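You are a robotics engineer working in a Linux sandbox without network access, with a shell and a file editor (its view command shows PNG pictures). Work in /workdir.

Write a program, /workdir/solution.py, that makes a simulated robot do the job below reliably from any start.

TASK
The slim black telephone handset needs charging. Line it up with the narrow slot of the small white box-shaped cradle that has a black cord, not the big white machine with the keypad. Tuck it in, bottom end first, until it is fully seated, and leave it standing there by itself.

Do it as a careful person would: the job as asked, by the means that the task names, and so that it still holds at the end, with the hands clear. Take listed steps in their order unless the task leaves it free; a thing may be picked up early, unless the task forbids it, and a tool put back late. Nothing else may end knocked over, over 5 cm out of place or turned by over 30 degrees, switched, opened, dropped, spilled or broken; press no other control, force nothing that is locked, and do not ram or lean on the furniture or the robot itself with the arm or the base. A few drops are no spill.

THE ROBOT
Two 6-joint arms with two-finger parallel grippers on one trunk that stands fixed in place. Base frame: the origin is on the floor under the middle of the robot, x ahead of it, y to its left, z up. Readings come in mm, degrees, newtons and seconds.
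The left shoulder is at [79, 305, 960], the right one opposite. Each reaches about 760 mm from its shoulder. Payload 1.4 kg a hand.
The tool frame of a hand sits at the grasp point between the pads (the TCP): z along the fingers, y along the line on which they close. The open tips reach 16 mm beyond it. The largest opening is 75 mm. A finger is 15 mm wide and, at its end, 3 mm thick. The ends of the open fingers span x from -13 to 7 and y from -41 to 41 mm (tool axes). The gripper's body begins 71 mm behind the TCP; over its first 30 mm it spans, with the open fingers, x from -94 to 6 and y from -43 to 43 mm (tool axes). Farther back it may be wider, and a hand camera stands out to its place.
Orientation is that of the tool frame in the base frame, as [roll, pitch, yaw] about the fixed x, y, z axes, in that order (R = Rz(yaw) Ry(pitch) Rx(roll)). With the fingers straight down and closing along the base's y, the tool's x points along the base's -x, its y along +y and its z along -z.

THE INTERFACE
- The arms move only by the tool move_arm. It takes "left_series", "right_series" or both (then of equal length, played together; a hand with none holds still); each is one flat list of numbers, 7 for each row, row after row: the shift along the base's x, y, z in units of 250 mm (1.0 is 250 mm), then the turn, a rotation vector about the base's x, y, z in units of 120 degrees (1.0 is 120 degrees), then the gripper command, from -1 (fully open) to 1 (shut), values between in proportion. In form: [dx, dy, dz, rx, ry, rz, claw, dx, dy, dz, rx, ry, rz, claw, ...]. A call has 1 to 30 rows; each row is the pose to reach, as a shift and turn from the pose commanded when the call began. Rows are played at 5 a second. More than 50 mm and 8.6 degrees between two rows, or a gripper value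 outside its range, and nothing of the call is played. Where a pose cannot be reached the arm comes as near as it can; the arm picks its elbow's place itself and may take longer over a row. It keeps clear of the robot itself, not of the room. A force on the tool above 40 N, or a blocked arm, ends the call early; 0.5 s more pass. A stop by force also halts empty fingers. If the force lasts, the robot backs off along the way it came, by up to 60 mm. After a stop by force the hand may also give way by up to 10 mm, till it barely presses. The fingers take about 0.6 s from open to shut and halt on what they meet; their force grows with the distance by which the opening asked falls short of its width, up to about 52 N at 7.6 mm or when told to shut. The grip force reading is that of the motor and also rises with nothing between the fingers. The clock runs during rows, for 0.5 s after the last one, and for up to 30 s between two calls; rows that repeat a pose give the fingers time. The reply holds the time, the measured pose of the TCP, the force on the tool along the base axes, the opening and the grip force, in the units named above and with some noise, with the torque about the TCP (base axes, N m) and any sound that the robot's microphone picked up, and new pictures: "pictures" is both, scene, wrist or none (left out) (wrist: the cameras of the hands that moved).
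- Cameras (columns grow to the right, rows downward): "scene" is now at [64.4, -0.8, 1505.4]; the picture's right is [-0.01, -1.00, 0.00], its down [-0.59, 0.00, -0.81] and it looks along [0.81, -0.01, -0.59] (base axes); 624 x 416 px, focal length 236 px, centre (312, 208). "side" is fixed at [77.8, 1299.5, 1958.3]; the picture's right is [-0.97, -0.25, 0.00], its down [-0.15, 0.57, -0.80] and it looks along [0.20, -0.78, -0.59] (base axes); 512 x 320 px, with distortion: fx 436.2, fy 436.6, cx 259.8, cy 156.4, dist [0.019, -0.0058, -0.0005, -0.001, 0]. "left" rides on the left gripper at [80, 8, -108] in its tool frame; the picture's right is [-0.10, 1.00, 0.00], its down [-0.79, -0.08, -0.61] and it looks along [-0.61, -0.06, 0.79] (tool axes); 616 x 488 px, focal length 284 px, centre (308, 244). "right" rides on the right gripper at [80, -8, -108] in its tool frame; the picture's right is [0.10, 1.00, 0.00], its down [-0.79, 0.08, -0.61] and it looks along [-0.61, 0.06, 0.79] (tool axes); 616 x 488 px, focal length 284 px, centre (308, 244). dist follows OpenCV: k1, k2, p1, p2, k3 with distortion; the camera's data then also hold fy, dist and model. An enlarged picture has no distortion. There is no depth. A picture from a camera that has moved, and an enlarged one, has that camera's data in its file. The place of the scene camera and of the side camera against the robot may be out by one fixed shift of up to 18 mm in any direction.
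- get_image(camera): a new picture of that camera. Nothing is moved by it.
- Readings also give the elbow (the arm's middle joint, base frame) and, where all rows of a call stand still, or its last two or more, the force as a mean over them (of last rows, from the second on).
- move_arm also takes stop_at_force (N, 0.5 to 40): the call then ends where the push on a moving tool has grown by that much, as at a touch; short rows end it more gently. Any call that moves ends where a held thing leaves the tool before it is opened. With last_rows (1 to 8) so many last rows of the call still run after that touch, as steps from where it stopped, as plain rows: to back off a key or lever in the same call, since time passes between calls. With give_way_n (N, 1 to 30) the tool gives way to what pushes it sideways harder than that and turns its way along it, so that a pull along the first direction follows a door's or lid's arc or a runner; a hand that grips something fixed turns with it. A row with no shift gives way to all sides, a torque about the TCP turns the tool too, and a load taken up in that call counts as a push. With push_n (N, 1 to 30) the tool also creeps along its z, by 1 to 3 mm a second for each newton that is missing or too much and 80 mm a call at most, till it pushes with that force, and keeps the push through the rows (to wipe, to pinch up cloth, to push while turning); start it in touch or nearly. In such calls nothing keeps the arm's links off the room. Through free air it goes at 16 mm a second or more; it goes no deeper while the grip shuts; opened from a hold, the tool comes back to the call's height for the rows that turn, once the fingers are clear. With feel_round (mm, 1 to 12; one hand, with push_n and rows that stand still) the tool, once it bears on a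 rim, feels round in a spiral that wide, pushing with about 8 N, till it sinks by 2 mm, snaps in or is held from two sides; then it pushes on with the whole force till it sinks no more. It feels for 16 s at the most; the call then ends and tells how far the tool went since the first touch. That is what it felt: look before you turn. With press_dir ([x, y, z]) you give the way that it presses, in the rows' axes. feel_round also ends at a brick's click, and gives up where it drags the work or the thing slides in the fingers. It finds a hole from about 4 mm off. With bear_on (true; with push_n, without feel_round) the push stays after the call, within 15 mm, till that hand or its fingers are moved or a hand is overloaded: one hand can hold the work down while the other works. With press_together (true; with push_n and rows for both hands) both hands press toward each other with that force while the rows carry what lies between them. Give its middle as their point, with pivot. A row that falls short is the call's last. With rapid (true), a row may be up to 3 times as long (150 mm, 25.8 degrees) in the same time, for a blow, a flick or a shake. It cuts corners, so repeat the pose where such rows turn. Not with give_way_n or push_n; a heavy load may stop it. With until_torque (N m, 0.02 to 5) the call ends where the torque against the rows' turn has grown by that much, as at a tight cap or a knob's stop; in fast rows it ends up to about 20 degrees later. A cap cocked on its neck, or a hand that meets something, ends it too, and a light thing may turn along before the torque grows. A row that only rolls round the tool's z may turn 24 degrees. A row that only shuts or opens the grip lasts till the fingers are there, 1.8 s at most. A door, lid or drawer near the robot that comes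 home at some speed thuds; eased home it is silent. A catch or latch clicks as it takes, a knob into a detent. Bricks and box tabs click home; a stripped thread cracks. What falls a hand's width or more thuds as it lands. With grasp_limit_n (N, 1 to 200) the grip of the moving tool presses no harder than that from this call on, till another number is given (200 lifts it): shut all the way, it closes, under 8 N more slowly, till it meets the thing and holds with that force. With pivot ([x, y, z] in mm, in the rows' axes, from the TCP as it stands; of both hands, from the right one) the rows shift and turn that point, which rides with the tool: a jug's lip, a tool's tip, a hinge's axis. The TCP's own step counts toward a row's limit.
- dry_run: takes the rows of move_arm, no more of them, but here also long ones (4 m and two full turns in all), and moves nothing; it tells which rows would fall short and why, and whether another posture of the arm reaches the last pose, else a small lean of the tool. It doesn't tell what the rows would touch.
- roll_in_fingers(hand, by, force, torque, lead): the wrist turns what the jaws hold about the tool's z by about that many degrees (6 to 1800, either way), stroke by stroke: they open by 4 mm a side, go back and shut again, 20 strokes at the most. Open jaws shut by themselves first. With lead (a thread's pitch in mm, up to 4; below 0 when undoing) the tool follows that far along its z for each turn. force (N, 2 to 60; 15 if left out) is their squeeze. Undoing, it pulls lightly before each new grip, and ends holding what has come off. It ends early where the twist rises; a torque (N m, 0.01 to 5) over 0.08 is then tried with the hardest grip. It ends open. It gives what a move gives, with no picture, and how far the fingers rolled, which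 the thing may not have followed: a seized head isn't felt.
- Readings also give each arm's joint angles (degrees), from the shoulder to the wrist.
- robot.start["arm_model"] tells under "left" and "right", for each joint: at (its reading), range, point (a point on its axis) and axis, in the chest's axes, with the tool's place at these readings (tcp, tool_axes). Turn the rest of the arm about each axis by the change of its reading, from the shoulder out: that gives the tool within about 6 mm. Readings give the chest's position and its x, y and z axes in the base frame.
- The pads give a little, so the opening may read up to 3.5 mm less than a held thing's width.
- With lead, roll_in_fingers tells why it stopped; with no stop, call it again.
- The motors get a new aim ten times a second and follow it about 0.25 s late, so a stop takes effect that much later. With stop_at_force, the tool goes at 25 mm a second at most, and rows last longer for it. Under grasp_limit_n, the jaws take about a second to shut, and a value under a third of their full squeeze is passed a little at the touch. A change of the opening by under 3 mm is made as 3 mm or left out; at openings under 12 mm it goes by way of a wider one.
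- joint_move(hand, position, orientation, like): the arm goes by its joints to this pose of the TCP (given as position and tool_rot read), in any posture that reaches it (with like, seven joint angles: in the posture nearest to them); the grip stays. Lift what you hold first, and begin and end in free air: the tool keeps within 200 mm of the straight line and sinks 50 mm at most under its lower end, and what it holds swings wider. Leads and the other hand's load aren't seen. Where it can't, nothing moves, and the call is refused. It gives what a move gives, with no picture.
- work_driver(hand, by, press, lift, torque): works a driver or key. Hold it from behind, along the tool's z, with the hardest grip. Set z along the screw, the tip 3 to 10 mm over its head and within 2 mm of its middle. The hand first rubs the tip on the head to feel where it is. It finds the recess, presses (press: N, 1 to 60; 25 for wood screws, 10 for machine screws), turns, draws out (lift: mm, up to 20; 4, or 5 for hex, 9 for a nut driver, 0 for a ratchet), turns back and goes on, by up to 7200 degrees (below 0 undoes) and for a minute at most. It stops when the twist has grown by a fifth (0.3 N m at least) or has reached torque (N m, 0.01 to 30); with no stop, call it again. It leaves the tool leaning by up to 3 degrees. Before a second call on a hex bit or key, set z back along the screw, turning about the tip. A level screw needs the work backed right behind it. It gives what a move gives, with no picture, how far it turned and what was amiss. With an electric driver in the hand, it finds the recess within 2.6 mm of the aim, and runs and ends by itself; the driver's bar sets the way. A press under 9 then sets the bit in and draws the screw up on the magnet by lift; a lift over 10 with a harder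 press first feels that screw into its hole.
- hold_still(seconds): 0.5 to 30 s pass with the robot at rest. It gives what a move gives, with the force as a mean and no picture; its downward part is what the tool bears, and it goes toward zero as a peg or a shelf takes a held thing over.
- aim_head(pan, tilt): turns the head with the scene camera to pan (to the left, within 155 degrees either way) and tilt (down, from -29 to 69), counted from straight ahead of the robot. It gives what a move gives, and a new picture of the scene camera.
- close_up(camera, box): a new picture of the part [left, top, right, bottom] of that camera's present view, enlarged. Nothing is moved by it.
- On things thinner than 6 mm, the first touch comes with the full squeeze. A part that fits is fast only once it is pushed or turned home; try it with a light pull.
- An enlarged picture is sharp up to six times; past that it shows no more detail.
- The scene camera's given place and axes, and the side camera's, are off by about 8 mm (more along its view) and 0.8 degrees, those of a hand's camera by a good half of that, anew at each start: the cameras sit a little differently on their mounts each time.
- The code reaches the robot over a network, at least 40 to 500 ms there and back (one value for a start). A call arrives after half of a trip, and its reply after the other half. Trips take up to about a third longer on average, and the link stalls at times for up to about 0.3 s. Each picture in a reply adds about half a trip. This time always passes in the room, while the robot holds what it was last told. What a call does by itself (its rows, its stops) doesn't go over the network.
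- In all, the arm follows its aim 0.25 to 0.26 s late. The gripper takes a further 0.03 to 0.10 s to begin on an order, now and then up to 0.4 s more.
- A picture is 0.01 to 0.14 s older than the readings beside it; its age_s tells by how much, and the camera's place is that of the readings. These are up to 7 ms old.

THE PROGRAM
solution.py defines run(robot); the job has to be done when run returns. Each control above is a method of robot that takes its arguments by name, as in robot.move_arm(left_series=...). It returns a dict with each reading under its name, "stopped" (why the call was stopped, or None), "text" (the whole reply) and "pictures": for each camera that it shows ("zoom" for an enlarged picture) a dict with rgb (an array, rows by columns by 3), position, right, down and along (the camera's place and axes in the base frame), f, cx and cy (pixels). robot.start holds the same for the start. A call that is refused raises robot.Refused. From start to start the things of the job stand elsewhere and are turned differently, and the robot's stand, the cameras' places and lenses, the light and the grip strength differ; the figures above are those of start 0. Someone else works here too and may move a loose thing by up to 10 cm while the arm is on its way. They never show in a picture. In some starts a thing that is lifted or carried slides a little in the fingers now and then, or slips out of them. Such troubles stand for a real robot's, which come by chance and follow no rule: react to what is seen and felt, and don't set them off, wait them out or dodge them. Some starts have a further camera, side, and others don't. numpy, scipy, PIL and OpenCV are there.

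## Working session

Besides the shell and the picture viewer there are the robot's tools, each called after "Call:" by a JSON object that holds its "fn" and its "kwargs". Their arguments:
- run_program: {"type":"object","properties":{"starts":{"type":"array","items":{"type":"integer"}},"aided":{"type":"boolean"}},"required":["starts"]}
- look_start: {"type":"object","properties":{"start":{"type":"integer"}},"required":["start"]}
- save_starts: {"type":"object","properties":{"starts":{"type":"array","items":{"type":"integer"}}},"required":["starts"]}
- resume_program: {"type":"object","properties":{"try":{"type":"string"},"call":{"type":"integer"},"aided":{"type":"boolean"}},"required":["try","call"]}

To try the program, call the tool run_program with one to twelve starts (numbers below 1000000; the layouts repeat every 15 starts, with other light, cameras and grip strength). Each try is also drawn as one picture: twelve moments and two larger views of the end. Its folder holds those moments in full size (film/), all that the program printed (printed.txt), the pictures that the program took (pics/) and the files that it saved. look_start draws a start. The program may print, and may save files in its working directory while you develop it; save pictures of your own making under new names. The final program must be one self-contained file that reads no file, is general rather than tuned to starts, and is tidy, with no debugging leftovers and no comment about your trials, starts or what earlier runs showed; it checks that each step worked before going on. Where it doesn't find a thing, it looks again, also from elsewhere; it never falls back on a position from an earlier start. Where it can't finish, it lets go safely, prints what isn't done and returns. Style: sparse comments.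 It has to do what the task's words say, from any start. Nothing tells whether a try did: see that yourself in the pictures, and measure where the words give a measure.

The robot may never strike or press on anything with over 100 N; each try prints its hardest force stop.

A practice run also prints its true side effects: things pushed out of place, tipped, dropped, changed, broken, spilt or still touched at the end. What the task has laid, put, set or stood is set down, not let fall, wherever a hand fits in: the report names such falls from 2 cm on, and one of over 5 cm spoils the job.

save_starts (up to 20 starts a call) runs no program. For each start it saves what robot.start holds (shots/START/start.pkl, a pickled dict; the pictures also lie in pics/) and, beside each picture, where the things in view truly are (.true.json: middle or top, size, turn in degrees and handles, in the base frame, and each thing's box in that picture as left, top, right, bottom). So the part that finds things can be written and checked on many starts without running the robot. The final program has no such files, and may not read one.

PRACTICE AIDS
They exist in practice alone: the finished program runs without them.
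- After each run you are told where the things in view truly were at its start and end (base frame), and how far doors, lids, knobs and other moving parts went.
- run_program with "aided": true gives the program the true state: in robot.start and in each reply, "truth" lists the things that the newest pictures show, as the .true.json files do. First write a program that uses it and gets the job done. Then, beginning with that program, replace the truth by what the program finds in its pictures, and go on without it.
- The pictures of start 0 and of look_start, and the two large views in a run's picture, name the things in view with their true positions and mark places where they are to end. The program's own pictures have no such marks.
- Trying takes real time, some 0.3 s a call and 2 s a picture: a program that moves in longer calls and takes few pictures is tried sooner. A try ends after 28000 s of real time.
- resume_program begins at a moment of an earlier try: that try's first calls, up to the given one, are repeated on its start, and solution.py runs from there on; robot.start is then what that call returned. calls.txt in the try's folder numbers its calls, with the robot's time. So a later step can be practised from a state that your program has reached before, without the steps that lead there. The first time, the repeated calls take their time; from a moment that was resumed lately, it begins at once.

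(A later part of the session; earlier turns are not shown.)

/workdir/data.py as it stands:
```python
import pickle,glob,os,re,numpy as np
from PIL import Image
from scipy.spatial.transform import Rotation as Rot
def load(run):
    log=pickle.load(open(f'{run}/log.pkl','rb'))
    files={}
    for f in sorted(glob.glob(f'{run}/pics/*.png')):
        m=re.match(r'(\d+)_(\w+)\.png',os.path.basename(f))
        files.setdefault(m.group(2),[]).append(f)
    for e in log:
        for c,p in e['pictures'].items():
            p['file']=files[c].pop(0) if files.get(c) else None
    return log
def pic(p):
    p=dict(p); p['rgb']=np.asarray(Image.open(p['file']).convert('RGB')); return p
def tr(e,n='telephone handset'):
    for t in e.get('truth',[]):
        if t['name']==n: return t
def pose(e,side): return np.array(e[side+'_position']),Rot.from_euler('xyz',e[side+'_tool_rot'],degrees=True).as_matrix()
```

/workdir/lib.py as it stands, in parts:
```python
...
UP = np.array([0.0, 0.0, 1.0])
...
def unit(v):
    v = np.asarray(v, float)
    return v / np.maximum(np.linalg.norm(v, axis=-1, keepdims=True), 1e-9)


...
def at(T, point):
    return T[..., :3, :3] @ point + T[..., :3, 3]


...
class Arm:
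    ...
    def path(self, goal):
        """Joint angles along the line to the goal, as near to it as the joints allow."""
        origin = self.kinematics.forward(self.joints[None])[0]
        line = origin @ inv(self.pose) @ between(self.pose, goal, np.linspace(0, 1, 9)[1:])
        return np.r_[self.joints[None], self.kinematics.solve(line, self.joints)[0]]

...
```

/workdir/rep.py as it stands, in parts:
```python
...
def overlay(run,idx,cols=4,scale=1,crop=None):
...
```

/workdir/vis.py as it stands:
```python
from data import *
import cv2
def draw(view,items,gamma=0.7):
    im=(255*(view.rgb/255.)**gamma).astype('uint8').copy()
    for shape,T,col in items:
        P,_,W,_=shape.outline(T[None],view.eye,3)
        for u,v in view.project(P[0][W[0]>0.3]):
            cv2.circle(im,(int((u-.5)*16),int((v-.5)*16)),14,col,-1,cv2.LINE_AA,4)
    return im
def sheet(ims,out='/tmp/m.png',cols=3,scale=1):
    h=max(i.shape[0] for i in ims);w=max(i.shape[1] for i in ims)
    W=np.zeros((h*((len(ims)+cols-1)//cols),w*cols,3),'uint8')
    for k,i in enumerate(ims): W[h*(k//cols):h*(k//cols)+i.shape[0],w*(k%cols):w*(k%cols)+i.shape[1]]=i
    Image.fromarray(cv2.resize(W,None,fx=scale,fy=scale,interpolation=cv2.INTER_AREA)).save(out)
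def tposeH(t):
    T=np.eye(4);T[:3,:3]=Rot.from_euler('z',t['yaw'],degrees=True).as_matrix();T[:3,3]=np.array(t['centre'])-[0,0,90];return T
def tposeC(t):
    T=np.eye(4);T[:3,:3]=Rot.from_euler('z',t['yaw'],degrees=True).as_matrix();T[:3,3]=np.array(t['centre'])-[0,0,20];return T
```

```bash
cd /workdir && cat src/a_geom.py src/b_kin.py src/c_vision.py
```

```text
"""Stand the black telephone handset in its small white charging cradle."""
import contextlib
import itertools

import cv2
import numpy as np
from numpy.linalg import inv, norm
from scipy import ndimage
from scipy.spatial.transform import Rotation

UP = np.array([0.0, 0.0, 1.0])
OPEN, SHUT = -1.0, 1.0
COUNTER = 915.0                            # height of the counter top
CLEAR = COUNTER + 235                      # a hand this high passes over all that stands there
RIM, FLOOR = 40.0, 12.0                    # of the slot, over the cradle's base
LIFT = 85.0                                # of the carried handset's foot
SQUEEZE = 18                               # newtons
LENS = np.array([80.0, 0.0, -108.0])       # a hand's camera, in the tool frame
PLAY = np.array([0.2, 0.65, 0.5, 0.65, 0.35, 0.3])   # degrees that friction holds each joint back
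SURE = 0.75                                # share of an outline that must be seen to trust it
CELL = 60                                  # side of the squares that are searched one by one
ROUNDS = 10


def unit(v):
    v = np.asarray(v, float)
    return v / np.maximum(np.linalg.norm(v, axis=-1, keepdims=True), 1e-9)


def turn(rotvec):
    return Rotation.from_rotvec(rotvec, degrees=True).as_matrix()


def rotvec(R):
    return Rotation.from_matrix(R).as_rotvec(degrees=True)


def pose(R, p):
    """4x4 poses from rotations and positions, broadcast over leading axes."""
    R, p = np.asarray(R, float), np.asarray(p, float)
    T = np.zeros(np.broadcast_shapes(R.shape[:-2], p.shape[:-1]) + (4, 4))
    T[..., :3, :3], T[..., :3, 3], T[..., 3, 3] = R, p, 1
    return T


def shifted(T, d):
    return pose(T[..., :3, :3], T[..., :3, 3] + d)


def apply(T, points):
    return points @ np.swapaxes(T[..., :3, :3], -1, -2) + T[..., None, :3, 3]


def at(T, point):
    return T[..., :3, :3] @ point + T[..., :3, 3]


def yawed(angle):
    return pose(turn(np.multiply.outer(angle, UP)), np.zeros(3))


def nudged(T, change, pivot):
    """T shifted by the first three values of change and turned about the pivot by the last three."""
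    R = turn(change[..., 3:])
    return pose(R, pivot - R @ pivot + change[..., :3]) @ T


def tilt(T):
    return np.degrees(np.arccos(np.clip(T[..., 2, 2], -1, 1)))


def offsets(A, B):
    """Shifts and rotation vectors that lead from the poses A to the poses B."""
    return B[..., :3, 3] - A[..., :3, 3], rotvec(B[..., :3, :3] @ np.swapaxes(A[..., :3, :3], -1, -2))


def between(A, B, s):
    shift, twist = offsets(A, B)
    return pose(turn(np.outer(s, twist)) @ A[:3, :3], A[:3, 3] + np.outer(s, shift))


def pointing(azimuth, dip):
    """Tool rotation with level jaws and the fingers dipping below the horizon."""
    a, d = np.radians(azimuth), np.radians(dip)
    z = np.array([np.cos(a) * np.cos(d), np.sin(a) * np.cos(d), -np.sin(d)])
    y = np.array([-np.sin(a), np.cos(a), 0])
    return np.c_[np.cross(y, z), y, z]


def heading(v):
    return np.degrees(np.arctan2(v[1], v[0]))


def gap(points, a, b):
    """Distance of points from the segments a-b."""
    ab = b - a
    s = np.clip(((points - a) * ab).sum(-1) / np.maximum((ab * ab).sum(-1), 1e-9), 0, 1)
    return np.linalg.norm(points - a - s[..., None] * ab, axis=-1)


def backed(tools, distance):
    return shifted(tools, -distance * unit(np.cross(tools[..., :3, 1], UP)))


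def before(tools, distance):
    """Poses on the way in, which slants down a little more steeply than the fingers."""
    return tools @ pose(np.eye(3), -distance * unit((0.45, 0, 1)))


def aloft(tool):
    return shifted(tool, max(CLEAR - min(tool[2, 3], at(tool, LENS)[2]), 0) * UP)


def level(T, point=np.zeros(3)):
    """T stood upright about one of its points."""
    R = yawed(heading(T[:3, 0]))[:3, :3]
    return pose(R, at(T, point) - R @ point)


def alike(T, other):
    """T or T turned half round its own axis, whichever is nearer to the other."""
    return T if T[:3, 0] @ other[:3, 0] > 0 else T @ yawed(180)


class Kinematics:
    def __init__(self, start, side):
        model = start["arm_model"][side]
        axes, origin = np.array(start["chest axes"]), np.array(start["chest position"])
        self.used = [i for i, a in enumerate(model["axis"]) if np.linalg.norm(a) > 0.5]
        self.zero = np.array(model["at"])[self.used]
        self.low, self.high = np.array(model["range"])[self.used].T + [(3, 3, 20, 3, 5, 3), (-3, -3, -5, -3, -5, -3)]
        self.points = np.array(model["point"])[self.used] @ axes + origin
        self.axes = unit(np.array(model["axis"])[self.used] @ axes)
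        self.tool = pose(turn(rotvec((np.array(model["tool_axes"]) @ axes).T)),
                         np.array(model["tcp"]) @ axes + origin)

    def forward(self, q):
        """Tool poses, joint points and joint axes for rows of joint angles."""
        T = np.tile(np.eye(4), (len(q), 1, 1))
        points, axes = [], []
        for i, (p, a) in enumerate(zip(self.points, self.axes)):
            points.append(T[:, :3, :3] @ p + T[:, :3, 3])
            axes.append(T[:, :3, :3] @ a)
            R = turn((q[:, i] - self.zero[i])[:, None] * a)
            T = T @ pose(R, p - R @ p)
        return T @ self.tool, np.stack(points, 1), np.stack(axes, 1)

    def solve(self, goals, seed=None):
        """Joint angles, and the degrees left to the nearest limit (below 0: out of reach)."""
        shape, goals = goals.shape[:-2], goals.reshape(-1, 4, 4)
        q = np.tile([0.0, 30, 90, 0, 90, 0], (len(goals), 1))
        q[:, 0] = self.axes[0, 2] * np.degrees(np.arctan2(*(goals[:, :2, 3] - self.points[0, :2]).T[::-1]))
        if seed is not None:
            q[:] = np.clip(seed, self.low, self.high)
        miss, busy = np.zeros(len(goals)), np.arange(len(goals))
        for _ in range(30):
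            T, points, axes = self.forward(q[busy])
            twist = np.radians(rotvec(goals[busy, :3, :3] @ T[:, :3, :3].transpose(0, 2, 1)))
            error = np.c_[goals[busy, :3, 3] - T[:, :3, 3], 200 * twist]
            miss[busy] = np.linalg.norm(error, axis=1)
            J = np.concatenate([np.cross(axes, T[:, None, :3, 3] - points), 200 * axes], 2)
            push = (J @ error[..., None])[..., 0]
            J[(q[busy] <= self.low) & (push < 0) | (q[busy] >= self.high) & (push > 0)] = 0
            damping = np.multiply.outer(50 + 250 * miss[busy], np.eye(6))
            step = np.degrees(np.linalg.solve(J @ J.transpose(0, 2, 1) + damping, J @ error[..., None]))[..., 0]
            step *= np.minimum(1, 25 / np.maximum(np.abs(step).max(1, keepdims=True), 1e-9))
            q[busy] = np.clip(q[busy] + step, self.low, self.high)
            busy = busy[miss[busy] > 0.2]
            if not len(busy):
                break
        room = np.minimum(q - self.low, self.high - q).min(1)
        return q.reshape(shape + (6,)), np.where(miss < 2, room, -miss).reshape(shape)


def smooth(image, sigma):
    return cv2.GaussianBlur(image, (0, 0), sigma)


def black(rgb):
    return np.clip((75 - rgb.max(-1)) / 35, 0, 1)


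def white(rgb):
    low, high = rgb.min(-1), rgb.max(-1)
    return np.clip((low - 35) / 25, 0, 1) * np.clip((low / (high + 1) - 0.35) / 0.15, 0, 1)


class View:
    """A picture with its camera, and its edges at any scale."""

    def __init__(self, picture):
        axes = np.array([picture[k] for k in ("right", "down", "along")], float).T
        self.T = pose(turn(rotvec(axes)), picture["position"])
        self.f, self.centre = picture["f"], np.array([picture["cx"], picture["cy"]])
        self.rgb = np.asarray(picture["rgb"], np.float32)
        self.size = np.array(self.rgb.shape[1::-1])
        self.fields = {}

    @property
    def eye(self):
        return self.T[:3, 3]

    def project(self, points):
        d = (points - self.eye) @ self.T[:3, :3]
        return self.centre + self.f * d[..., :2] / np.maximum(d[..., 2:], 1.0)

    def scale(self, point):
        return self.f / max((point - self.eye) @ self.T[:3, 2], 50.0)

    def inside(self, uv):
        return ((uv > 2) & (uv < self.size - 2)).all(-1)

    def sample(self, image, uv):
        flat = np.asarray(uv, np.float32).reshape(-1, 2) - 0.5
        grid = np.pad(flat, ((0, -len(flat) % 512), (0, 0))).reshape(-1, 512, 2)
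        values = cv2.remap(image, grid, None, cv2.INTER_LINEAR)
        return values.reshape((-1,) + image.shape[2:])[:len(flat)].reshape(uv.shape[:-1] + image.shape[2:])

    def edges(self, blur):
        """Signed brightness steps and the doubled direction of colour edges, faint and strong alike."""
        blur = 2 ** (round(3 * np.log2(max(blur, 0.8))) / 3)
        if blur not in self.fields:
            tone = np.log(smooth(self.rgb, 0.6) + 10)
            step = np.dstack(np.gradient(smooth(tone.mean(2), blur))[::-1]) * blur
            step /= smooth(np.linalg.norm(step, axis=2), 2 * blur)[..., None] + 0.02
            fine = max(0.4 * blur, 0.5)
            gy, gx = np.gradient(smooth(tone, fine) * fine, axis=(0, 1))
            line = np.dstack([(gx * gx - gy * gy).mean(2), (2 * gx * gy).mean(2)])
            power = (gx * gx + gy * gy).mean(2) + 0.012 ** 2
            line /= np.sqrt(power * smooth(power, 3 * fine))[..., None]
            self.fields[blur] = np.dstack([step, smooth(line, 0.7 * blur)]).astype(np.float32)
        return self.fields[blur]

    def agreement(self, uv, normals, shade, blur):
        """How well the picture's edges at uv run across the normals."""
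        nx, ny = np.moveaxis(unit(normals @ self.T[:3, :2]).astype(np.float32), -1, 0)
        gx, gy, c, s = np.moveaxis(self.sample(self.edges(blur), uv), -1, 0)
        step = -shade * (gx * nx + gy * ny) - np.abs(shade * (gx * ny - gy * nx))
        match = 0.35 * np.maximum(step, -0.2) + c * (nx * nx - ny * ny) + s * (2 * nx * ny)
        return np.where(shade > 0, np.minimum(match, step), match)

    def uncovered(self, blockers):
        mask = np.ones(self.rgb.shape[:2], np.float32)
        for shape, T, margin in blockers:
            for corners in apply(T, shape.corners(margin)):
                if ((corners - self.eye) @ self.T[:3, 2]).min() > 5:
                    cv2.fillConvexPoly(mask, cv2.convexHull(self.project(corners).astype(np.int32)), 0)
        return mask


class Shape:
    """Rounded boxes, each with centre, size, radius and shade (-1: darker than its surround)."""

    def __init__(self, *boxes, colour=None):
        self.boxes = [(np.array(c, float), np.array(s) / 2 - r, r, shade) for c, s, r, shade in boxes]
        self.colour = colour
        corners = self.corners().reshape(-1, 3)
        self.middle = (corners.min(0) + corners.max(0)) / 2
        self.radius = np.linalg.norm(corners - self.middle, axis=1).max()
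        self.coarse = np.ptp(corners, axis=0).min() / 10

    def corners(self, margin=0.0):
        signs = np.array(list(itertools.product((-1, 1), repeat=3)))
        return np.array([centre + signs * (half + radius + margin) for centre, half, radius, _ in self.boxes])

    def outline(self, T, eye, spacing):
        """Silhouette points for each of the poses T, with outward normals, lengths as seen and shades."""
        local_eye = ((eye - T[:, :3, 3])[:, None] @ T[:, :3, :3])[:, 0]
        parts = []
        for (centre, half, radius, shade), k, side in itertools.product(self.boxes, range(3), (1, -1)):
            if not half[k]:
                continue
            across, count = [(k + 1) % 3, (k + 2) % 3], int(np.ceil(2 * half[k] / spacing))
            corner = 0
            for _ in range(3):
                v = (local_eye - centre)[:, across] - corner
                length = np.maximum(np.linalg.norm(v, axis=1, keepdims=True), radius + 1)
                n = unit(radius * v + side * np.sqrt(length ** 2 - radius ** 2) * v[:, ::-1] * [-1, 1])
                corner = np.sign(n) * half[across]
            part = np.zeros((len(T), count, 8), np.float32)
            part[..., across], part[..., np.add(across, 3)] = (corner + radius * n)[:, None], n[:, None]
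            part[..., k] = ((np.arange(count) + 0.5) / count * 2 - 1) * half[k]
            part[..., :3] += centre
            sight = unit(local_eye - centre)
            weight = np.sqrt(50 * (1 - sight[:, k] ** 2) * (2 * half[k] + radius)) / count
            if not half.all():
                flat = np.argmin(half)
                weight *= np.clip(6 * sight[:, flat] * np.sign(centre[flat]) - 0.5, 0, 1)
            part[..., 6], part[..., 7] = weight[:, None], shade
            parts.append(part)
        parts = np.concatenate(parts, 1)
        normals = parts[..., 3:6] @ T[:, :3, :3].transpose(0, 2, 1)
        return apply(T, parts[..., :3]), normals, parts[..., 6], parts[..., 7]

    def hides(self, T, eye, points, margin):
        """Which of the points lie behind this thing."""
        R = T[:3, :3]
        origin, rays = (eye - T[:3, 3]) @ R, (points - eye) @ R + 1e-9
        hidden = np.zeros(points.shape[:-1], bool)
        for centre, half, radius, _ in self.boxes:
            reach = half + radius + margin
            a, b = (centre - reach - origin) / rays, (centre + reach - origin) / rays
            near, far = np.minimum(a, b).max(-1), np.maximum(a, b).min(-1)
            hidden |= (near < far) & (near < 1) & (far > 0) & (reach.min() > 0)
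        return hidden

    def seen(self, view, T, blockers, spacing):
        points = self.outline(T[None], view.eye, spacing)[0][0]
        visible = view.inside(view.project(points))
        for other, place, margin in [(self, T, -0.3 * self.boxes[0][2] - 0.5), *blockers]:
            visible &= ~other.hides(place, view.eye, points, margin)
        return visible

    def match(self, view, T, blur, spacing):
        """Agreement and weight of each outline point for the poses T; blur and spacing in mm."""
        points, normals, weight, shade = self.outline(T, view.eye, spacing)
        scale = view.scale(at(T[0], self.middle))
        return view.agreement(view.project(points), normals, shade, blur * scale), weight

    def support(self, view, T, blockers=()):
        """The share of the outline that lies on edges of the picture; low if little of it is in sight."""
        match, weight = self.match(view, T[None], 0.8, 3)
        weight = weight[0] * self.seen(view, T, blockers, 3)
        found = np.clip(ndimage.uniform_filter1d(match[0], 3) / 0.5, 0, 1)
        return float(found @ weight / max(weight.sum(), 150))

    def tint(self, view, T, blockers=()):
        """The share of the thing that has the right colour."""
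        points, normals, weight, _ = self.outline(T[None], view.eye, 3)
        weight = weight[0] * self.seen(view, T, blockers, 3)
        rgb = view.sample(view.rgb, view.project(points - 3 * normals)[0])
        return float(self.colour(rgb) @ weight / (weight.sum() + 1))

    def trust(self, view, T, blockers=()):
        return self.support(view, T, blockers) * min(self.tint(view, T, blockers) / 0.35, 1)

    def scan(self, view, stances, cells, blockers):
        """The best of the stances within each cell of the counter, as (score, pose)."""
        steps = np.arange(-CELL / 2, CELL / 2 + 1, 5)
        spots = np.array(list(itertools.product(steps, steps, [0])))
        layers = np.dstack([view.uncovered(blockers), self.colour(view.rgb)])
        for cell in cells:
            T = shifted(stances, cell)
            middle = at(T[0], self.middle)
            if not view.inside(view.project(middle)):
                continue
            points, normals, weight, shade = self.outline(T, view.eye, 10)
            shift = (view.project(middle + spots) - view.project(middle))[:, None, None]
            match = view.agreement(view.project(points) + shift, normals, shade, self.coarse * view.scale(middle))
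            free, colour = np.moveaxis(view.sample(layers, view.project(points - 5 * normals) + shift), -1, 0)
            weight = weight * free
            length = np.maximum(weight.sum(-1), 150)
            tint = np.minimum((colour * weight).sum(-1) / length / 0.65, 1)
            score = (np.minimum(match, 1) * weight).sum(-1) / np.sqrt(length) * tint ** 2
            i, k = np.unravel_index(np.argmax(score), score.shape)
            yield score[i, k], shifted(T[k], spots[i])

    def fit(self, views, starts, spread, blurs, blockers=(), pivot=None, first=1000):
        """The pose near one of the starts whose outline lies best on the edges of all views.

        spread: about how far it may shift along and across the line of sight (mm), lean and turn (degrees).
        """
        rng, results = np.random.default_rng(0), []
        depth, shift, lean, yaw = spread
        for start in starts:
            centre = at(start, self.middle if pivot is None else pivot)
            sight = np.r_[unit(centre - views[0].eye), 0, 0, 0]
            scale = np.diag([shift] * 3 + [lean, lean, yaw]) + (depth - shift) * np.outer(sight, sight)
            best, cloud = np.zeros(6), rng.normal(size=(first, 6))
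            for blur in blurs:
                spacing = float(np.clip(4 * blur, 3.5, 8))
                masks = [self.seen(v, nudged(start, best @ scale, centre), blockers, spacing) for v in views]
                for _ in range(5):
                    cloud = np.clip(np.r_[best[None], cloud], -3, 3)
                    T = nudged(start, cloud @ scale, centre)
                    score = -2.0 * (cloud ** 2).sum(1)
                    for view, mask in zip(views, masks):
                        match, weight = self.match(view, T, blur, spacing)
                        usual = np.percentile((match * weight) @ mask / (weight @ mask + 1), 95)
                        score += ((match - 0.8 * usual) * weight) @ mask
                    elite = cloud[np.argsort(-score)[:24]]
                    best = elite[0]
                    cloud = best + rng.normal(size=(180, 24)) @ (elite - best) * 0.235
            results.append(nudged(start, elite[:8].mean(0) @ scale, centre))
        return max(results, key=lambda T: sum(self.support(view, T, blockers) + 0.3 * self.tint(view, T, blockers)
                                              for view in views))


# Handset: body, aerial and display. Cradle: floor and four walls.
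HANDSET = Shape(((0, 0, 80), (48.5, 26.5, 157), 6.5, -1), ((15, 4.5, 170), (7, 7, 20), 2.5, -1),
                ((0, -13.2, 118), (37.5, 0, 36.5), 0, 1), colour=black)
CRADLE = Shape(((0, 0, 5.5), (80, 68, 11), 4, 0),
               *[((s * 34.5, 0, 25.5), (11, 68, 29), 4, 0) for s in (1, -1)],
               *[((0, s * 26.5, 25.5), (58, 15, 29), 4, 0) for s in (1, -1)], colour=white)
CRADLE_HULL = Shape(((0, 0, 20), (80, 68, 40), 4, 0), ((0, 0, 39), (60, 40, 0), 0, 0), colour=white)
PALM = Shape(((-44, 0, -86), (100, 86, 30), 0, 0), ((-44, 0, -140), (64, 64, 80), 0, 0))
HAND = Shape(((-8, 0, -4), (34, 50, 40), 0, 0), ((-30, 0, -46), (78, 60, 50), 0, 0),
             ((-44, 0, -86), (100, 90, 36), 0, 0), ((-44, 0, -140), (70, 70, 80), 0, 0),
             ((45, 0, -112), (100, 34, 30), 0, 0))
STANDING, CRADLE_TURNS = yawed(np.arange(0, 360, 20)), yawed(np.arange(0, 180, 15))
SPINE = np.outer((10, 45, 80, 115, 150), UP)
CRADLE_TOP = np.mgrid[-40:41:3, -34:35:3, RIM:RIM + 1].reshape(3, -1).T
```

```bash
cd /workdir && cat src/d_arm.py src/e_eyes.py src/e_space.py; cat build.sh; cat rep.py
```

```text
class Setback(Exception):
    """A step didn't work; the job starts over from a fresh look."""


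class Arm:
    def __init__(self, job, side):
        self.job, self.side, self.claw = job, side, OPEN
        self.sign = 1 if side == "left" else -1
        self.kinematics = Kinematics(job.state, side)
        self.rest = pose(pointing(0, 40), (340, 380 * self.sign, 1200))
        self.parked = self.raised = False
        self.play, self.way = PLAY, np.zeros(6)

    def reading(self, name):
        return self.job.state[f"{self.side}_{name}"]

    @property
    def pose(self):
        R = Rotation.from_euler("xyz", self.reading("tool_rot"), degrees=True).as_matrix()
        return pose(R, self.reading("position"))

    @property
    def joints(self):
        return np.array(self.reading("joint angles"))[self.kinematics.used]

    @property
    def holding(self):
        return self.claw == SHUT and self.reading("grip_width") > 15

    @property
    def low(self):
        return (aloft(self.pose) - self.pose)[2, 3] > 15

    def room(self, goals):
        return self.kinematics.solve(goals)[1]

    def skeleton(self, tools):
        """Balls (x, y, z, radius) along the arm and hand for each of the tool poses."""
        joints = self.kinematics.forward(self.kinematics.solve(tools)[0])[1]
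        hand = apply(tools, np.array([(-44, 0, -86), (0, 0, 0), (0, 0, -108), LENS]))
        chain = np.dstack([np.concatenate([joints[:, 1:5], hand], 1),
                           np.tile([45, 45, 40, 40, 55, 35, 20, 20], (len(tools), 1))])
        return np.concatenate([chain[:, :-1] + s * np.diff(chain, axis=1) for s in (0.25, 0.5, 0.75, 1)], 1)

    def path(self, goal):
        """Joint angles along the line to the goal, as near to it as the joints allow."""
        origin = self.kinematics.forward(self.joints[None])[0]
        line = origin @ inv(self.pose) @ between(self.pose, goal, np.linspace(0, 1, 9)[1:])
        return np.r_[self.joints[None], self.kinematics.solve(line, self.joints)[0]]

    def move(self, goal, speed=100, wait=0, split=True):
        """Ease to the goal, with a lead for the friction of each joint that turns back."""
        path, held = self.path(goal), self.holding
        way = np.where(np.ptp(path, axis=0) > 0.4 * self.play, np.sign(path[-1] - path[-2]), self.way)
        tools = self.kinematics.forward(path)[0]
        shift, twist = offsets(tools[:-1], tools[1:])
        steps = np.max([norm(shift, axis=1), 6 * norm(twist, axis=1), 3 * abs(np.diff(path, axis=0)).max(1)], axis=0)
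        length = np.r_[0, np.cumsum(steps + 1e-3)]
        if length[-1] > 750 and split:
            self.move(tools[4], speed, split=False)
            return self.move(goal, speed, wait, split=False)
        count = int(np.clip(np.ceil(5 * length[-1] / speed), 3, 30 - wait))
        progress = np.r_[0.5 - 0.5 * np.cos(np.pi * np.arange(1, count + 1) / count), np.ones(wait)]
        angles = np.array([np.interp(progress * length[-1], length, joint) for joint in path.T]).T
        lead = np.outer(progress, self.play * (way - self.way))
        shift, twist = offsets(tools[0], self.kinematics.forward(angles + lead)[0])
        reply = self.send(np.c_[shift / 250, twist / 120, np.full(len(shift), self.claw)])
        short = np.clip(path[-1] - self.joints, -1, 1)
        self.play, self.way = np.clip(self.play + 0.08 * short * (way - self.way), 0.6 * PLAY, 2.2 * PLAY), way
        self.parked = False
        note('move', self.side, (self.pose - tools[-1])[:3, 3] - (goal - tools[-1])[:3, 3], norm(tools[-1][:3, 3] - goal[:3, 3]), self.joints, self.play * 10)
        if held and (not self.holding or "left the tool" in str(reply["stopped"])):
            self.set_claw(OPEN)
            raise Setback("the handset slipped out of the fingers")
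        if reply["stopped"]:
            raise Setback(f"the {self.side} arm stopped: {reply['stopped']}")

    def send(self, rows, **options):
        reply = self.job.robot.move_arm(**{f"{self.side}_series": np.ravel(rows).tolist()}, **options)
        self.job.state.update(reply)
        return reply

    def settle(self, goal, tolerance, speed=60, tries=3):
        for _ in range(tries):
            self.move(goal, speed)
            if norm(goal[:3, 3] - self.pose[:3, 3]) < tolerance:
                break

    def lower(self, goal):
        """Sink toward the goal in short steps, till it is reached or something bears the hand."""
        pressed = 0.0
        while pressed < 9 and self.pose[2, 3] > goal[2, 3] + 2:
            height = self.pose[2, 3] - goal[2, 3]
            self.move(shifted(goal, (height - 6) * UP), 30)
            sunk = height - self.pose[2, 3] + goal[2, 3]
            pressed = pressed + 6 - sunk if sunk < 3 else 0.0

    def set_claw(self, claw):
        self.claw = claw
        self.send([[0.0] * 6 + [claw]] * 7, grasp_limit_n=SQUEEZE)

    def rise(self):
        """Get above everything on the counter."""
        if not self.raised:
            if self.pose[2, 3] < 990:
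                self.move(shifted(self.pose, (1000 - self.pose[2, 3]) * UP))
            x, y, _ = self.pose[:3, 3]
            self.move(pose(self.rest[:3, :3], (max(x, 330), y, self.rest[2, 3])), 150)
            self.raised = True
        elif self.low:
            self.move(aloft(self.pose))

    def travel(self, goal):
        self.rise()
        self.move(aloft(goal), 150)
        self.move(goal, wait=2)

    def park(self):
        if not self.parked:
            self.rise()
            self.move(self.rest, 150)
            self.parked = True


class Camera:
    def __init__(self, robot, name):
        self.robot, self.name = robot, name
        self.view = None

    def look(self):
        self.view = View(self.robot.get_image(camera=self.name)["pictures"][self.name])
        return self.view

    def zoom(self, centre, radius):
        """An enlarged view of a ball about the centre."""
        size = self.view.size
        uv = self.view.project(centre + radius * np.r_[np.eye(3), -np.eye(3)] @ self.view.T[:3, :3].T)
        low, high = np.clip(uv.min(0), 0, size), np.clip(uv.max(0), 0, size)
        span = size * np.clip(((high - low) / size).max(), 1 / 6, 0.98)
        corner = np.clip((low + high - span) / 2, 0, size - span)
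        box = [int(v) for v in np.r_[corner, corner + span]]
        return View(self.robot.close_up(camera=self.name, box=box)["pictures"]["zoom"])

    def locate(self, shape, views, stances, cells, blockers=()):
        """Scan the views for the thing, and return the likely pose that a close look confirms best."""
        hull, mistakable = (CRADLE_HULL, (0, 90)) if shape is CRADLE else (shape, (0,))
        depth, lean = (8, 0.6) if self.name == "scene" else (25, 3)
        found = [(score, T, view) for view in views for score, T in hull.scan(view, stances, cells, blockers)]
        likely = []
        for (_, T, view), angle in itertools.product(sorted(found, key=lambda item: -item[0])[:6], mistakable):
            T = hull.fit([view], [T @ yawed(angle)], (depth, 5, lean, 6), (hull.coarse, 2, 1.1), blockers, first=600)
            likely.append((shape.support(view, T, blockers) * min(shape.tint(view, T, blockers), 0.6), T))
        tried = []
        for _, T in sorted(likely, key=lambda item: -item[0]):
            if all(norm(T[:3, 3] - other[:3, 3]) > 15 for _, other in tried):
                view = self.zoom(at(T, shape.middle), shape.radius + 25)
                starts = [T, T @ yawed(180)] * 2 if shape is HANDSET else [T, T]
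                T = shape.fit([view], starts, (0.6 * depth, 5, lean, 7), (2, 1, 0.6), blockers)
                tried.append((shape.trust(view, T, blockers), T))
                note('locate', self.name, shape is HANDSET, T, shape.support(view, T, blockers), shape.tint(view, T, blockers))
                if tried[-1][0] > 0.9 or len(tried) == 3:
                    break
        support, T = max(tried, key=lambda item: item[0], default=(0, None))
        return T if support > SURE else None

    def grounded(self, T, height):
        """The handset's pose moved along the line of sight till it rests at the given height."""
        sight = T[:3, 3] - self.view.eye
        return shifted(T, sight * (height - T[2, 3]) / sight[2])


def turned_like(T, angles):
    return pose(T[:3, :3], np.zeros(3)) @ yawed(np.array(angles))


def cells_about(point, reach, heights=(-30, 0, 30)):
    steps = np.arange(-reach, reach + 1, CELL)
    return np.r_[point[:2], COUNTER] + np.array(list(itertools.product(steps, steps, heights)))


class Station:
    """A pose of the free hand, and where its camera last saw the cradle from there."""

    def __init__(self, tool):
        self.tool, self.cradle = tool, None


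def relief(a, b, level, blockers):
    """Points on the counter and on what stands there, from the parallax between two views."""
    along = unit((b.eye - a.eye) * (1, 1, 0))
    v, u = np.mgrid[-380:380:2.0, -580:580:2.0]
    grid = (600, 130, level) + u[..., None] * along + v[..., None] * np.cross(UP, along)
    layers = [view.sample(np.dstack([16 * np.sqrt(smooth(view.rgb, 0.6)), view.uncovered(blockers)]),
                          view.project(grid)) for view in (a, b)]
    inside = ndimage.minimum_filter(a.inside(a.project(grid)) & b.inside(b.project(grid)), 9)
    seen = inside & (np.minimum(layers[0][..., 3], layers[1][..., 3]) > 0.99)
    first, second = (layer[..., :3].astype(np.uint8) for layer in layers)
    greys = [np.where(seen, image[..., 1], 110) for image in (first, second)]
    flow = cv2.DISOpticalFlow_create(cv2.DISOPTICAL_FLOW_PRESET_MEDIUM).calc(*greys, None)
    rows, columns = 8 * np.argwhere(seen[::8, ::8]).T
    marks = np.c_[columns, rows].astype(np.float32)
    warp = cv2.findHomography(marks + flow[rows, columns], marks, cv2.RANSAC, 0.4)[0]
    if warp is None:
        raise Setback("the counter can't be made out")
    matcher = cv2.StereoSGBM_create(-16, 32, 5, P1=600, P2=3000, disp12MaxDiff=1, uniquenessRatio=8,
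                                    speckleWindowSize=150, speckleRange=1, mode=cv2.STEREO_SGBM_MODE_HH)
    second = cv2.warpPerspective(second, warp, seen.shape[::-1])
    second[~seen] = first[~seen]
    parallax = ndimage.median_filter(matcher.compute(first, second) / 8 * seen, 7)
    share = parallax / (norm(b.eye - a.eye) + parallax)
    # A glossy thing may show no parallax, but its hue gives it away.
    hue = unit(smooth(first, 2))
    foreign = seen & (share > -0.02) & (norm(hue - np.median(hue[seen], axis=0), axis=2) > 0.12)
    points = grid + np.where(foreign, np.maximum(share, 0.06), share)[..., None] * (a.eye - grid)
    return points[seen & ndimage.minimum_filter(inside, 15)] + (COUNTER - level) * UP


class Space:
    """The free space over the counter, in cubes of 10 mm."""

    def __init__(self, points):
        self.corner = np.array([150, -550, COUNTER - 15])
        count = np.histogramdd((points - self.corner) / 10, [range(81), range(126), range(36)])[0]
        solid = count[..., ::-1].cumsum(2)[..., ::-1] >= 6
        solid[..., :4] = solid[..., 4:5]
        self.distance = 10 * ndimage.distance_transform_edt(~solid)
        bare = ndimage.uniform_filter(1.0 * (count[..., :3].sum(2) > 10), 5) > 0.6
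        self.room = np.minimum(10 * ndimage.distance_transform_edt(bare), self.distance[..., 0])

    def clearance(self, balls):
        """How far the balls (x, y, z, radius) keep from all that stands on the counter."""
        cubes = np.moveaxis((balls[..., :3] - self.corner) / 10 - 0.5, -1, 0)
        return (ndimage.map_coordinates(self.distance, cubes, order=1, mode="nearest") - balls[..., 3]).min(-1)

    def places(self, handset):
        """Poses of the standing handset, on its present spot and wherever the counter has room for it."""
        spots = self.corner + 10 * np.insert(3 * np.argwhere(self.room[::3, ::3] > 50), 2, 1, axis=1) + 5
        return shifted(yawed(np.arange(0, 360, 15))[:, None], np.r_[spots, handset[None, :3, 3]]).reshape(-1, 4, 4)


def side_grip(side, dip, headroom):
    """The lowest hold on the standing handset that keeps the camera off the counter and its own top off the palm."""
    R = pointing(side, dip)
    return pose(R, np.clip(max(headroom - (R @ LENS)[2], 160 - 22 / max(-R[2, 2], 0.1)), 90, 135) * UP)


GRIPS = np.array([side_grip(*choice) for choice in itertools.product((0, 90, 180, 270), range(-6, 31, 6), (38, 65))])
BY_EDGES = abs(GRIPS[:, 0, 1])
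# Cost of each grip: a hold by the faces and near the middle is the most secure.
HANDLING = 15 + 10 * BY_EDGES + 0.4 * (GRIPS[:, 2, 3] - 90) + 5 * GRIPS[:, 2, 2]
SKEWS = np.array([0, -10, 10])             # degrees by which the shutting jaws may turn the handset


class Planner:
    """Chooses arm and grip, and a place to put the handset first if no one grip serves well from here to the cradle."""

    def __init__(self, arms, space):
        self.arms, self.space = arms, space

    def tightness(self, places):
        """A cost for each arm, place and grip that grows as the degrees or millimetres to spare run out."""
        tools = (places[:, None] @ GRIPS).reshape(-1, 4, 4)
        _, distinct, index = np.unique(tools.round(2), axis=0, return_index=True, return_inverse=True)
        tools = tools[distinct]
        probes = [tools, backed(tools, -20), backed(tools, 25), shifted(tools, (LIFT + 10) * UP)]
        spare = np.full((2, len(tools)), 30.0)
        for row, arm in zip(spare, self.arms):
            for probe in probes:
                row[row > 0] = np.minimum(row[row > 0], 1.5 * arm.room(probe[row > 0]))
            for back in (0, 30, 60, 100, 140):
                balls = arm.skeleton(before(tools[row > 0], back))
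                row[row > 0] = np.minimum(row[row > 0], self.space.clearance(balls))
        return np.where(spare > 0, (30 - spare) ** 2 / 18, np.inf)[:, index].reshape(2, len(places), len(GRIPS))

    def plan(self, handset, cradle):
        """The arm's index, the grip, its skew, where the handset goes next, and whether that is the cradle."""
        places = shifted(cradle, FLOOR * UP) @ yawed(np.array([0, 180]))
        skewed = self.tightness(handset @ yawed(SKEWS)) + HANDLING + np.outer(abs(SKEWS), 0.6 + 0.6 * BY_EDGES)
        # Lining up with the slot takes more leeway, and a truer hold, than setting down does.
        take, there = skewed.min(1, keepdims=True), 2 * self.tightness(places) + 10 * BY_EDGES
        if (take + there).min() > 35:
            halfway = self.space.places(handset)
            places, there = np.r_[places, halfway], np.concatenate([there, self.tightness(halfway)], 1)
        direct, (shift, twist) = np.arange(len(places)) < 2, offsets(handset, places)
        remaining = np.where(direct, 0, np.inf)
        for _ in range(2):
            onward = HANDLING + (there + remaining[:, None]).min(1, keepdims=True)
            remaining = np.minimum(remaining, (there + onward).min((0, 2)))
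        cost = take + there + (remaining + ~direct * (0.02 * norm(shift, axis=1) + 0.02 * norm(twist, axis=1)))[:, None]
        if np.isinf(cost.min()):
            raise Setback("no arm can take the handset to the cradle")
        arm, place, grip = np.unravel_index(np.argmin(cost), cost.shape)
        note('plan', arm, places[place], GRIPS[grip, 2, 3], (handset @ GRIPS)[grip, :3, 2], SKEWS[skewed[arm, :, grip].argmin()], take[arm, 0, grip] - HANDLING[grip], there[arm, place, grip], remaining[place], cost.min())
        return arm, GRIPS[grip], SKEWS[skewed[arm, :, grip].argmin()], places[place], direct[place]
#!/bin/sh
cd /workdir
cat src/*.py > lib.py; echo 'def note(*a): pass' >> lib.py
if [ "$1" = final ]; then cat src/*.py | grep -v "^ *note(" > solution.py; else cat src/*.py devlog.py > solution.py; fi
python3 -m py_compile solution.py && wc -l solution.py
import sys
from vis import *
from lib import *
import lib
from data import pose as dpose
np.set_printoptions(suppress=True,precision=1,linewidth=200)
def fmt(x):
    if isinstance(x,np.ndarray) and x.shape==(4,4):
        R=x[:3,:3]; y=heading(R[:,0]); w=rotvec(R@yawed(-y)[:3,:3])
        return '<%.1f %.1f %.1f y%.0f t%.1f,%.1f>'%(*x[:3,3],y,w[0],w[1])
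    if isinstance(x,(float,np.floating)): return '%.2f'%x
    if isinstance(x,(list,tuple)): return '['+' '.join(fmt(v) for v in x)+']'
    return str(x)
def truth(L,i):
    h=c=None
    for e in L[i::-1]:
        h=h or tr(e); c=c or tr(e,'phone cradle')
        if h and c: return h,c
    return h,c
def report(run,moves=False,a=0,b=9999,skip=()):
    skip=('relief',) if moves else ('move','relief','cradle_view')
    L=load(run); N=pickle.load(open(run+'/notes.pkl','rb'))
    for i,e in enumerate(L):
        if not a<=i<=b: continue
        if moves and e['call']=='move_arm':
            k=[k for k in e['kw'] if 'series' in k][0]; side=k.split('_')[0]; r=np.reshape(e['kw'][k],(-1,7))
            print(f"  {i} t{e['clock']:.0f} {side[0]} d{r[-1,:3]*250} w{r[-1,3:6]*120} n{len(r)} -> {np.array(e[side+'_position'])} g{e[side+'_grip_width']} {e['stopped'] or ''}")
        for n in N:
            if n[0]==i and n[1] not in skip:
                h,c=truth(L,i); s=''
                if h and n[1] in('survey','refit','hold'): s=f" TRUE H{h['centre']} y{h['yaw']}"+(f" C{c['centre']} y{c['yaw']}" if n[1]=='survey' else '')
                if h and n[1]=='measure':
                    rel=at(inv(tposeC(c)),np.array(h['centre'])); s=f" TRUE t{h['tilt']} y{h['yaw']-c['yaw']} err{at(n[2],[0,0,90])-rel}"
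                print(i,' '.join(fmt(x) for x in n[1:]),s)
    print('end clock',[e['clock'] for e in L if 'clock' in e][-1])
def pics(run,idx,cols=4,scale=.75):
    L=load(run); ims=[]
    for i in idx:
        for p in L[i]['pictures'].values():
            im=(255*(pic(p)['rgb']/255.)**.7).astype('uint8').copy(); cv2.putText(im,str(i),(5,25),0,.9,(255,255,0),2); ims.append(im)
    sheet(ims,cols=cols,scale=scale)
def overlay(run,idx,cols=4,scale=1,crop=None):
    L=load(run); N=pickle.load(open(run+'/notes.pkl','rb')); ims=[]
    for i in idx:
        p=list(L[i]['pictures'].values())[0]; v=View(pic(p)); items=[]
        for n in N:
            if n[0]==i:
                if n[1] in('refit','hold'): items.append((HANDSET,n[2]))
                if n[1]=='locate': items.append((HANDSET if n[3] else CRADLE,n[4]))
                if n[1]=='cradle_view': items.append((CRADLE,n[3]))
        im=(255*(v.rgb/255.)**.65).astype('uint8').copy()
        for S,T in items:
            P,_,W,_=S.outline(T[None],v.eye,3)
            for u,w in v.project(P[0][S.seen(v,T,(),3)&(W[0]>.3)]): cv2.circle(im,(int((u-.5)*16),int((w-.5)*16)),14,(0,255,0),-1,cv2.LINE_AA,4)
        if crop: im=im[crop[1]:crop[3],crop[0]:crop[2]].copy()
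        cv2.putText(im,str(i),(5,25),0,.9,(255,255,0),2); ims.append(im)
    sheet(ims,cols=cols,scale=scale)
if __name__=='__main__':
    A=sys.argv; report(A[1],len(A)>2 and A[2]=='m',*map(int,A[3:5]))
```

```bash
cd /workdir && python3 rep.py runs/024_start306 m 10 40; ls runs | tail -30
```

```text
10 locate scene False <534.2 -163.7 908.8 y-1 t0.2,-0.6> 0.91 0.97 
14 survey <531.2 -17.6 915.0 y39 t0.0,0.0> <534.2 -163.7 915.0 y-1 t0.0,0.0>  TRUE H[547.0, -15.0, 1005.0] y40.0 C[550.0, -160.0, 935.0] y0.0
14 plan 1 <534.2 -163.7 927.0 y-1 t0.0,0.0> 90.00 [ 0.7  0.6 -0.3] 0 0.00 1.00 0.00 14.45 
  15 t28 r d[116.1 301.8  -1.1] w[  7.8 -22.9  38.9] n11 -> [ 450.8  -79.3 1191.4] g75.0 
15 move right [-0.1  3.9 -1.3] 0.80 [24.7 -4.2 88.2 24.8 76.  -4.5] [1.2 5.  4.  3.9 3.3 2.5] 
  16 t30 r d[ -2.8  -7.3 -91.4] w[ 0.  -0.5 -0.4] n7 -> [ 449.8  -83.  1099.4] g75.0 
16 move right [-1.1  0.2  0.3] 0.55 [ 24.2  -8.2 113.2   3.4  75.5  -4.9] [1.3 4.5 3.7 3.9 3.3 2.5] 
17 refit <564.3 13.8 947.0 y38 t2.9,-3.3> 0.99 0.95  TRUE H[547.0, -15.0, 1005.0] y40.0
  18 t34 r d[ 72.1  62.2 -17.7] w[ 0.1  0.5 -0.8] n8 -> [ 519.5  -23.9 1086.5] g75.0 
18 move right [ 0.6 -0.4  2.8] 0.69 [28.  11.  97.  -0.4 79.5 -3.3] [1.4 4.8 4.1 3.9 3.2 2.3] 
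19 refit <568.9 31.9 951.1 y-138 t-4.3,3.0> 0.97 0.99  TRUE H[547.0, -15.0, 1005.0] y40.0
  20 t38 r d[ 44.2  54.7 -38.6] w[-0.9  1.2  0.1] n7 -> [ 564.7   31.  1052.5] g75.0 
20 move right [-0.2 -0.7  1.7] 0.47 [31.4 26.8 82.9 -1.4 82.7 -2.5] [1.4 4.8 4.1 3.9 3.2 2.3] 
21 refit <548.6 11.7 917.8 y38 t1.0,0.4> 0.94 0.88  TRUE H[556.0, -8.0, 1007.0] y40.0
  22 t42 r d[-16.6 -23.1 -38.8] w[ 0.5 -1.   0.6] n5 -> [ 550.1   11.1 1001.9] g75.0 
22 move right [ 0.8  0.9 -5.8] 0.56 [ 30.2  24.4  97.9 -13.6  81.5  -2.9] [1.7 6.1 4.2 3.9 3.5 2.1] 
  23 t43 r d[-0.8 -0.9  5.8] w[ 0.3 -0.4  0. ] n3 -> [ 549.7   10.5 1005.3] g75.0 
23 move right [ 0.4  0.3 -2.4] 0.22 [ 30.2  23.9  98.  -13.5  81.4  -2.9] [1.7 6.1 4.2 3.9 3.5 2.1] 
24 refit <549.0 4.9 905.2 y-146 t3.5,-3.5> 0.95 0.82  TRUE H[548.0, -14.0, 1005.0] y40.0
  25 t46 r d[ -6.1 -11.1 -10.4] w[ 0.2 -0.1  0. ] n3 -> [542.8  -0.  996.3] g75.0 
25 move right [-0.8  0.6  1.4] 0.91 [ 29.4  22.4 102.3 -16.1  80.7  -3. ] [1.7 6.1 4.2 3.9 3.5 2.1] 
26 refit <551.5 6.8 923.6 y32 t3.4,-2.1> 0.90 0.85  TRUE H[548.0, -17.0, 1005.0] y41.0
  27 t51 r d[0. 0. 0.] w[0. 0. 0.] n7 -> [542.5  -0.1 996.4] g59.5 
  28 t53 r d[0. 0. 0.] w[0. 0. 0.] n7 -> [542.5  -0.3 996.4] g74.5 
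28 setback the fingers didn't get a proper hold 
  29 t55 r d[0. 0. 0.] w[0. 0. 0.] n7 -> [542.5  -0.3 996.4] g74.5 
  30 t58 r d[-41.1 -33.9  44.4] w[-0.4  0.7 -0. ] n8 -> [ 503.8  -34.1 1046. ] g74.5 
30 move right [ 1.  -0.8  2.3] 0.52 [ 27.7   8.5 109.1  -9.7  79.2  -3.2] [1.7 6.1 4.2 5.3 3.5 2.1] 
  31 t59 r d[-21.7 -18.1  73.5] w[ 0.4 -0.8 -0. ] n4 -> [ 480.5  -52.5 1111.7] g74.5 
31 move right [-0.2  0.4 -1. ] 0.42 [ 26.7   0.8 101.8   6.   78.   -3.7] [1.7 6.1 3.3 5.3 3.5 2.1] 
  32 t61 r d[ 4.3  2.1 70.6] w[-0.5  1.1 -0. ] n5 -> [ 481.4  -51.4 1191.4] g74.5 
32 move right [ 0.9  1.1 -0.9] 0.64 [26.8  4.1 80.2 23.9 77.9 -3.8] [1.7 6.1 3.3 5.3 3.5 2.1] 
  33 t64 r d[-140.9 -328.8    8.5] w[ -7.8  21.2 -38.9] n12 -> [ 342.5 -380.8 1197.8] g74.5 
33 move right [ 2.5 -0.8 -2.2] 0.46 [-23.5 -12.5  73.3  72.2  72.4 -16. ] [1.7 6.1 3.3 5.3 3.5 2.1] 
37 locate scene True <536.8 -19.4 900.7 y44 t-0.1,1.2> 0.91 0.99 
38 locate scene False <534.2 -163.7 908.7 y-1 t0.2,-0.6> 0.92 0.97 
end clock 249.6
020_start104
020_start107
020_start109
020_start111
020_start45
021_start100
021_start102
021_start107
022_start300
022_start301
022_start302
022_start303
022_start304
022_start305
022_start306
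022_start307
022_start308
022_start309
022_start310
022_start311
023_start302
023_start311
024_start103
024_start302
024_start306
024_start311
024_start51
024_start56
024_start67
024_start71
```

```bash
cd /workdir && python3 -c "
import rep
rep.overlay('runs/024_start306',[17,19,21,24],cols=2,scale=1.2)"
```

```text
(no output)
```

View /tmp/m.png

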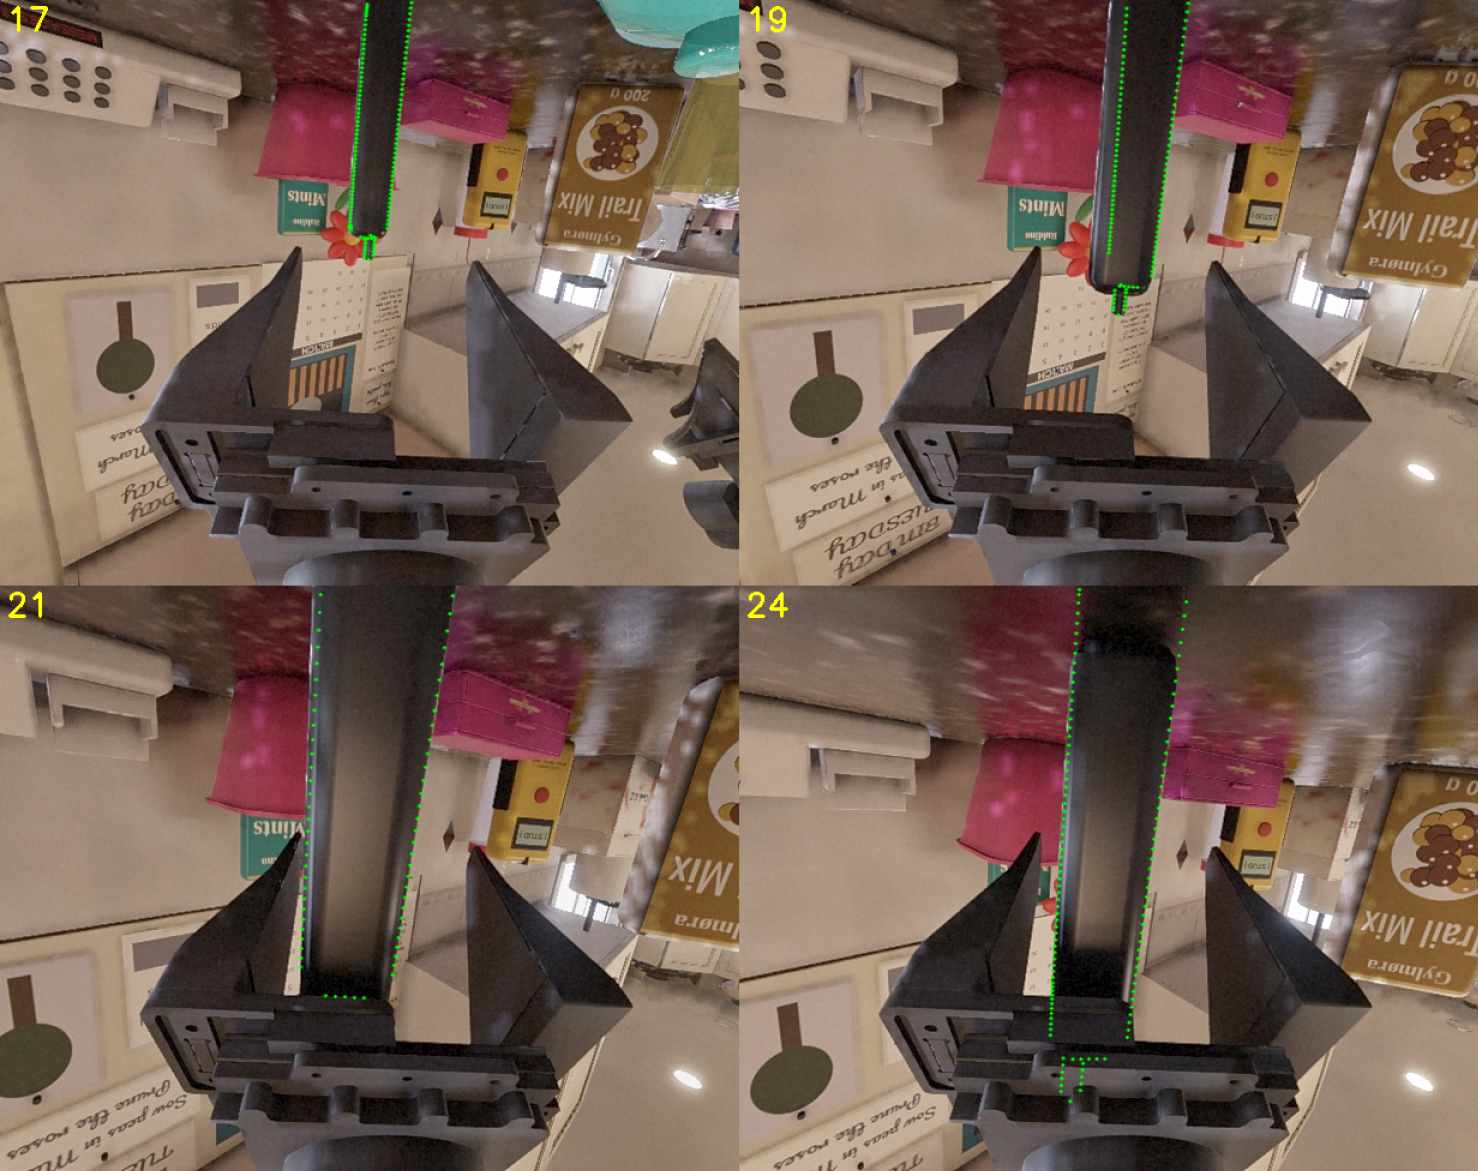

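```bash
cd /workdir && cat > t50.py <<'E'
import glob,os,sys
from rep import *
for run in sorted(glob.glob('runs/0*')):
    if not os.path.exists(run+'/notes.pkl') or int(run[5:8])<int(sys.argv[1]): continue
    N=pickle.load(open(run+'/notes.pkl','rb'))
    seq=[];g=None
    def flush():
        if len(seq)>1:
            P=np.array([at(T,[0,0,g]) for _,T in seq]); f=unit(d*[1,1,0]); s=np.cross(UP,f)
            E=(P-P[-1])@np.c_[f,s,UP]
            print(run[5:].ljust(13),seq[0][0],'dip%3.0f'%np.degrees(np.arcsin(-d[2])),'g%3.0f'%g,' | '.join('%4.0f%4.0f%4.0f'%tuple(e) for e in E[:-1]), '  z%.0f'%(P[-1,2]-g-915))
    for n in N:
        if n[1]=='plan': flush(); seq=[]; g=n[4]; d=n[5]
        if n[1]=='refit': seq.append((n[0],n[2]))
    flush()
E
python3 t50.py 17
```

```text
Traceback (most recent call last):
  File "/workdir/t50.py", line 15, in <module>
    flush()
    ~~~~~^^
  File "/workdir/t50.py", line 9, in flush
    P=np.array([at(T,[0,0,g]) for _,T in seq]); f=unit(d*[1,1,0]); s=np.cross(UP,f)
                ~~^^^^^^^^^^^
  File "/workdir/lib.py", line 55, in at
    return T[..., :3, :3] @ point + T[..., :3, 3]
           ~~~~~~~~~~~~~~~^~~~~~~
ValueError: setting an array element with a sequence. The requested array has an inhomogeneous shape after 1 dimensions. The detected shape was (3,) + inhomogeneous part.
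```

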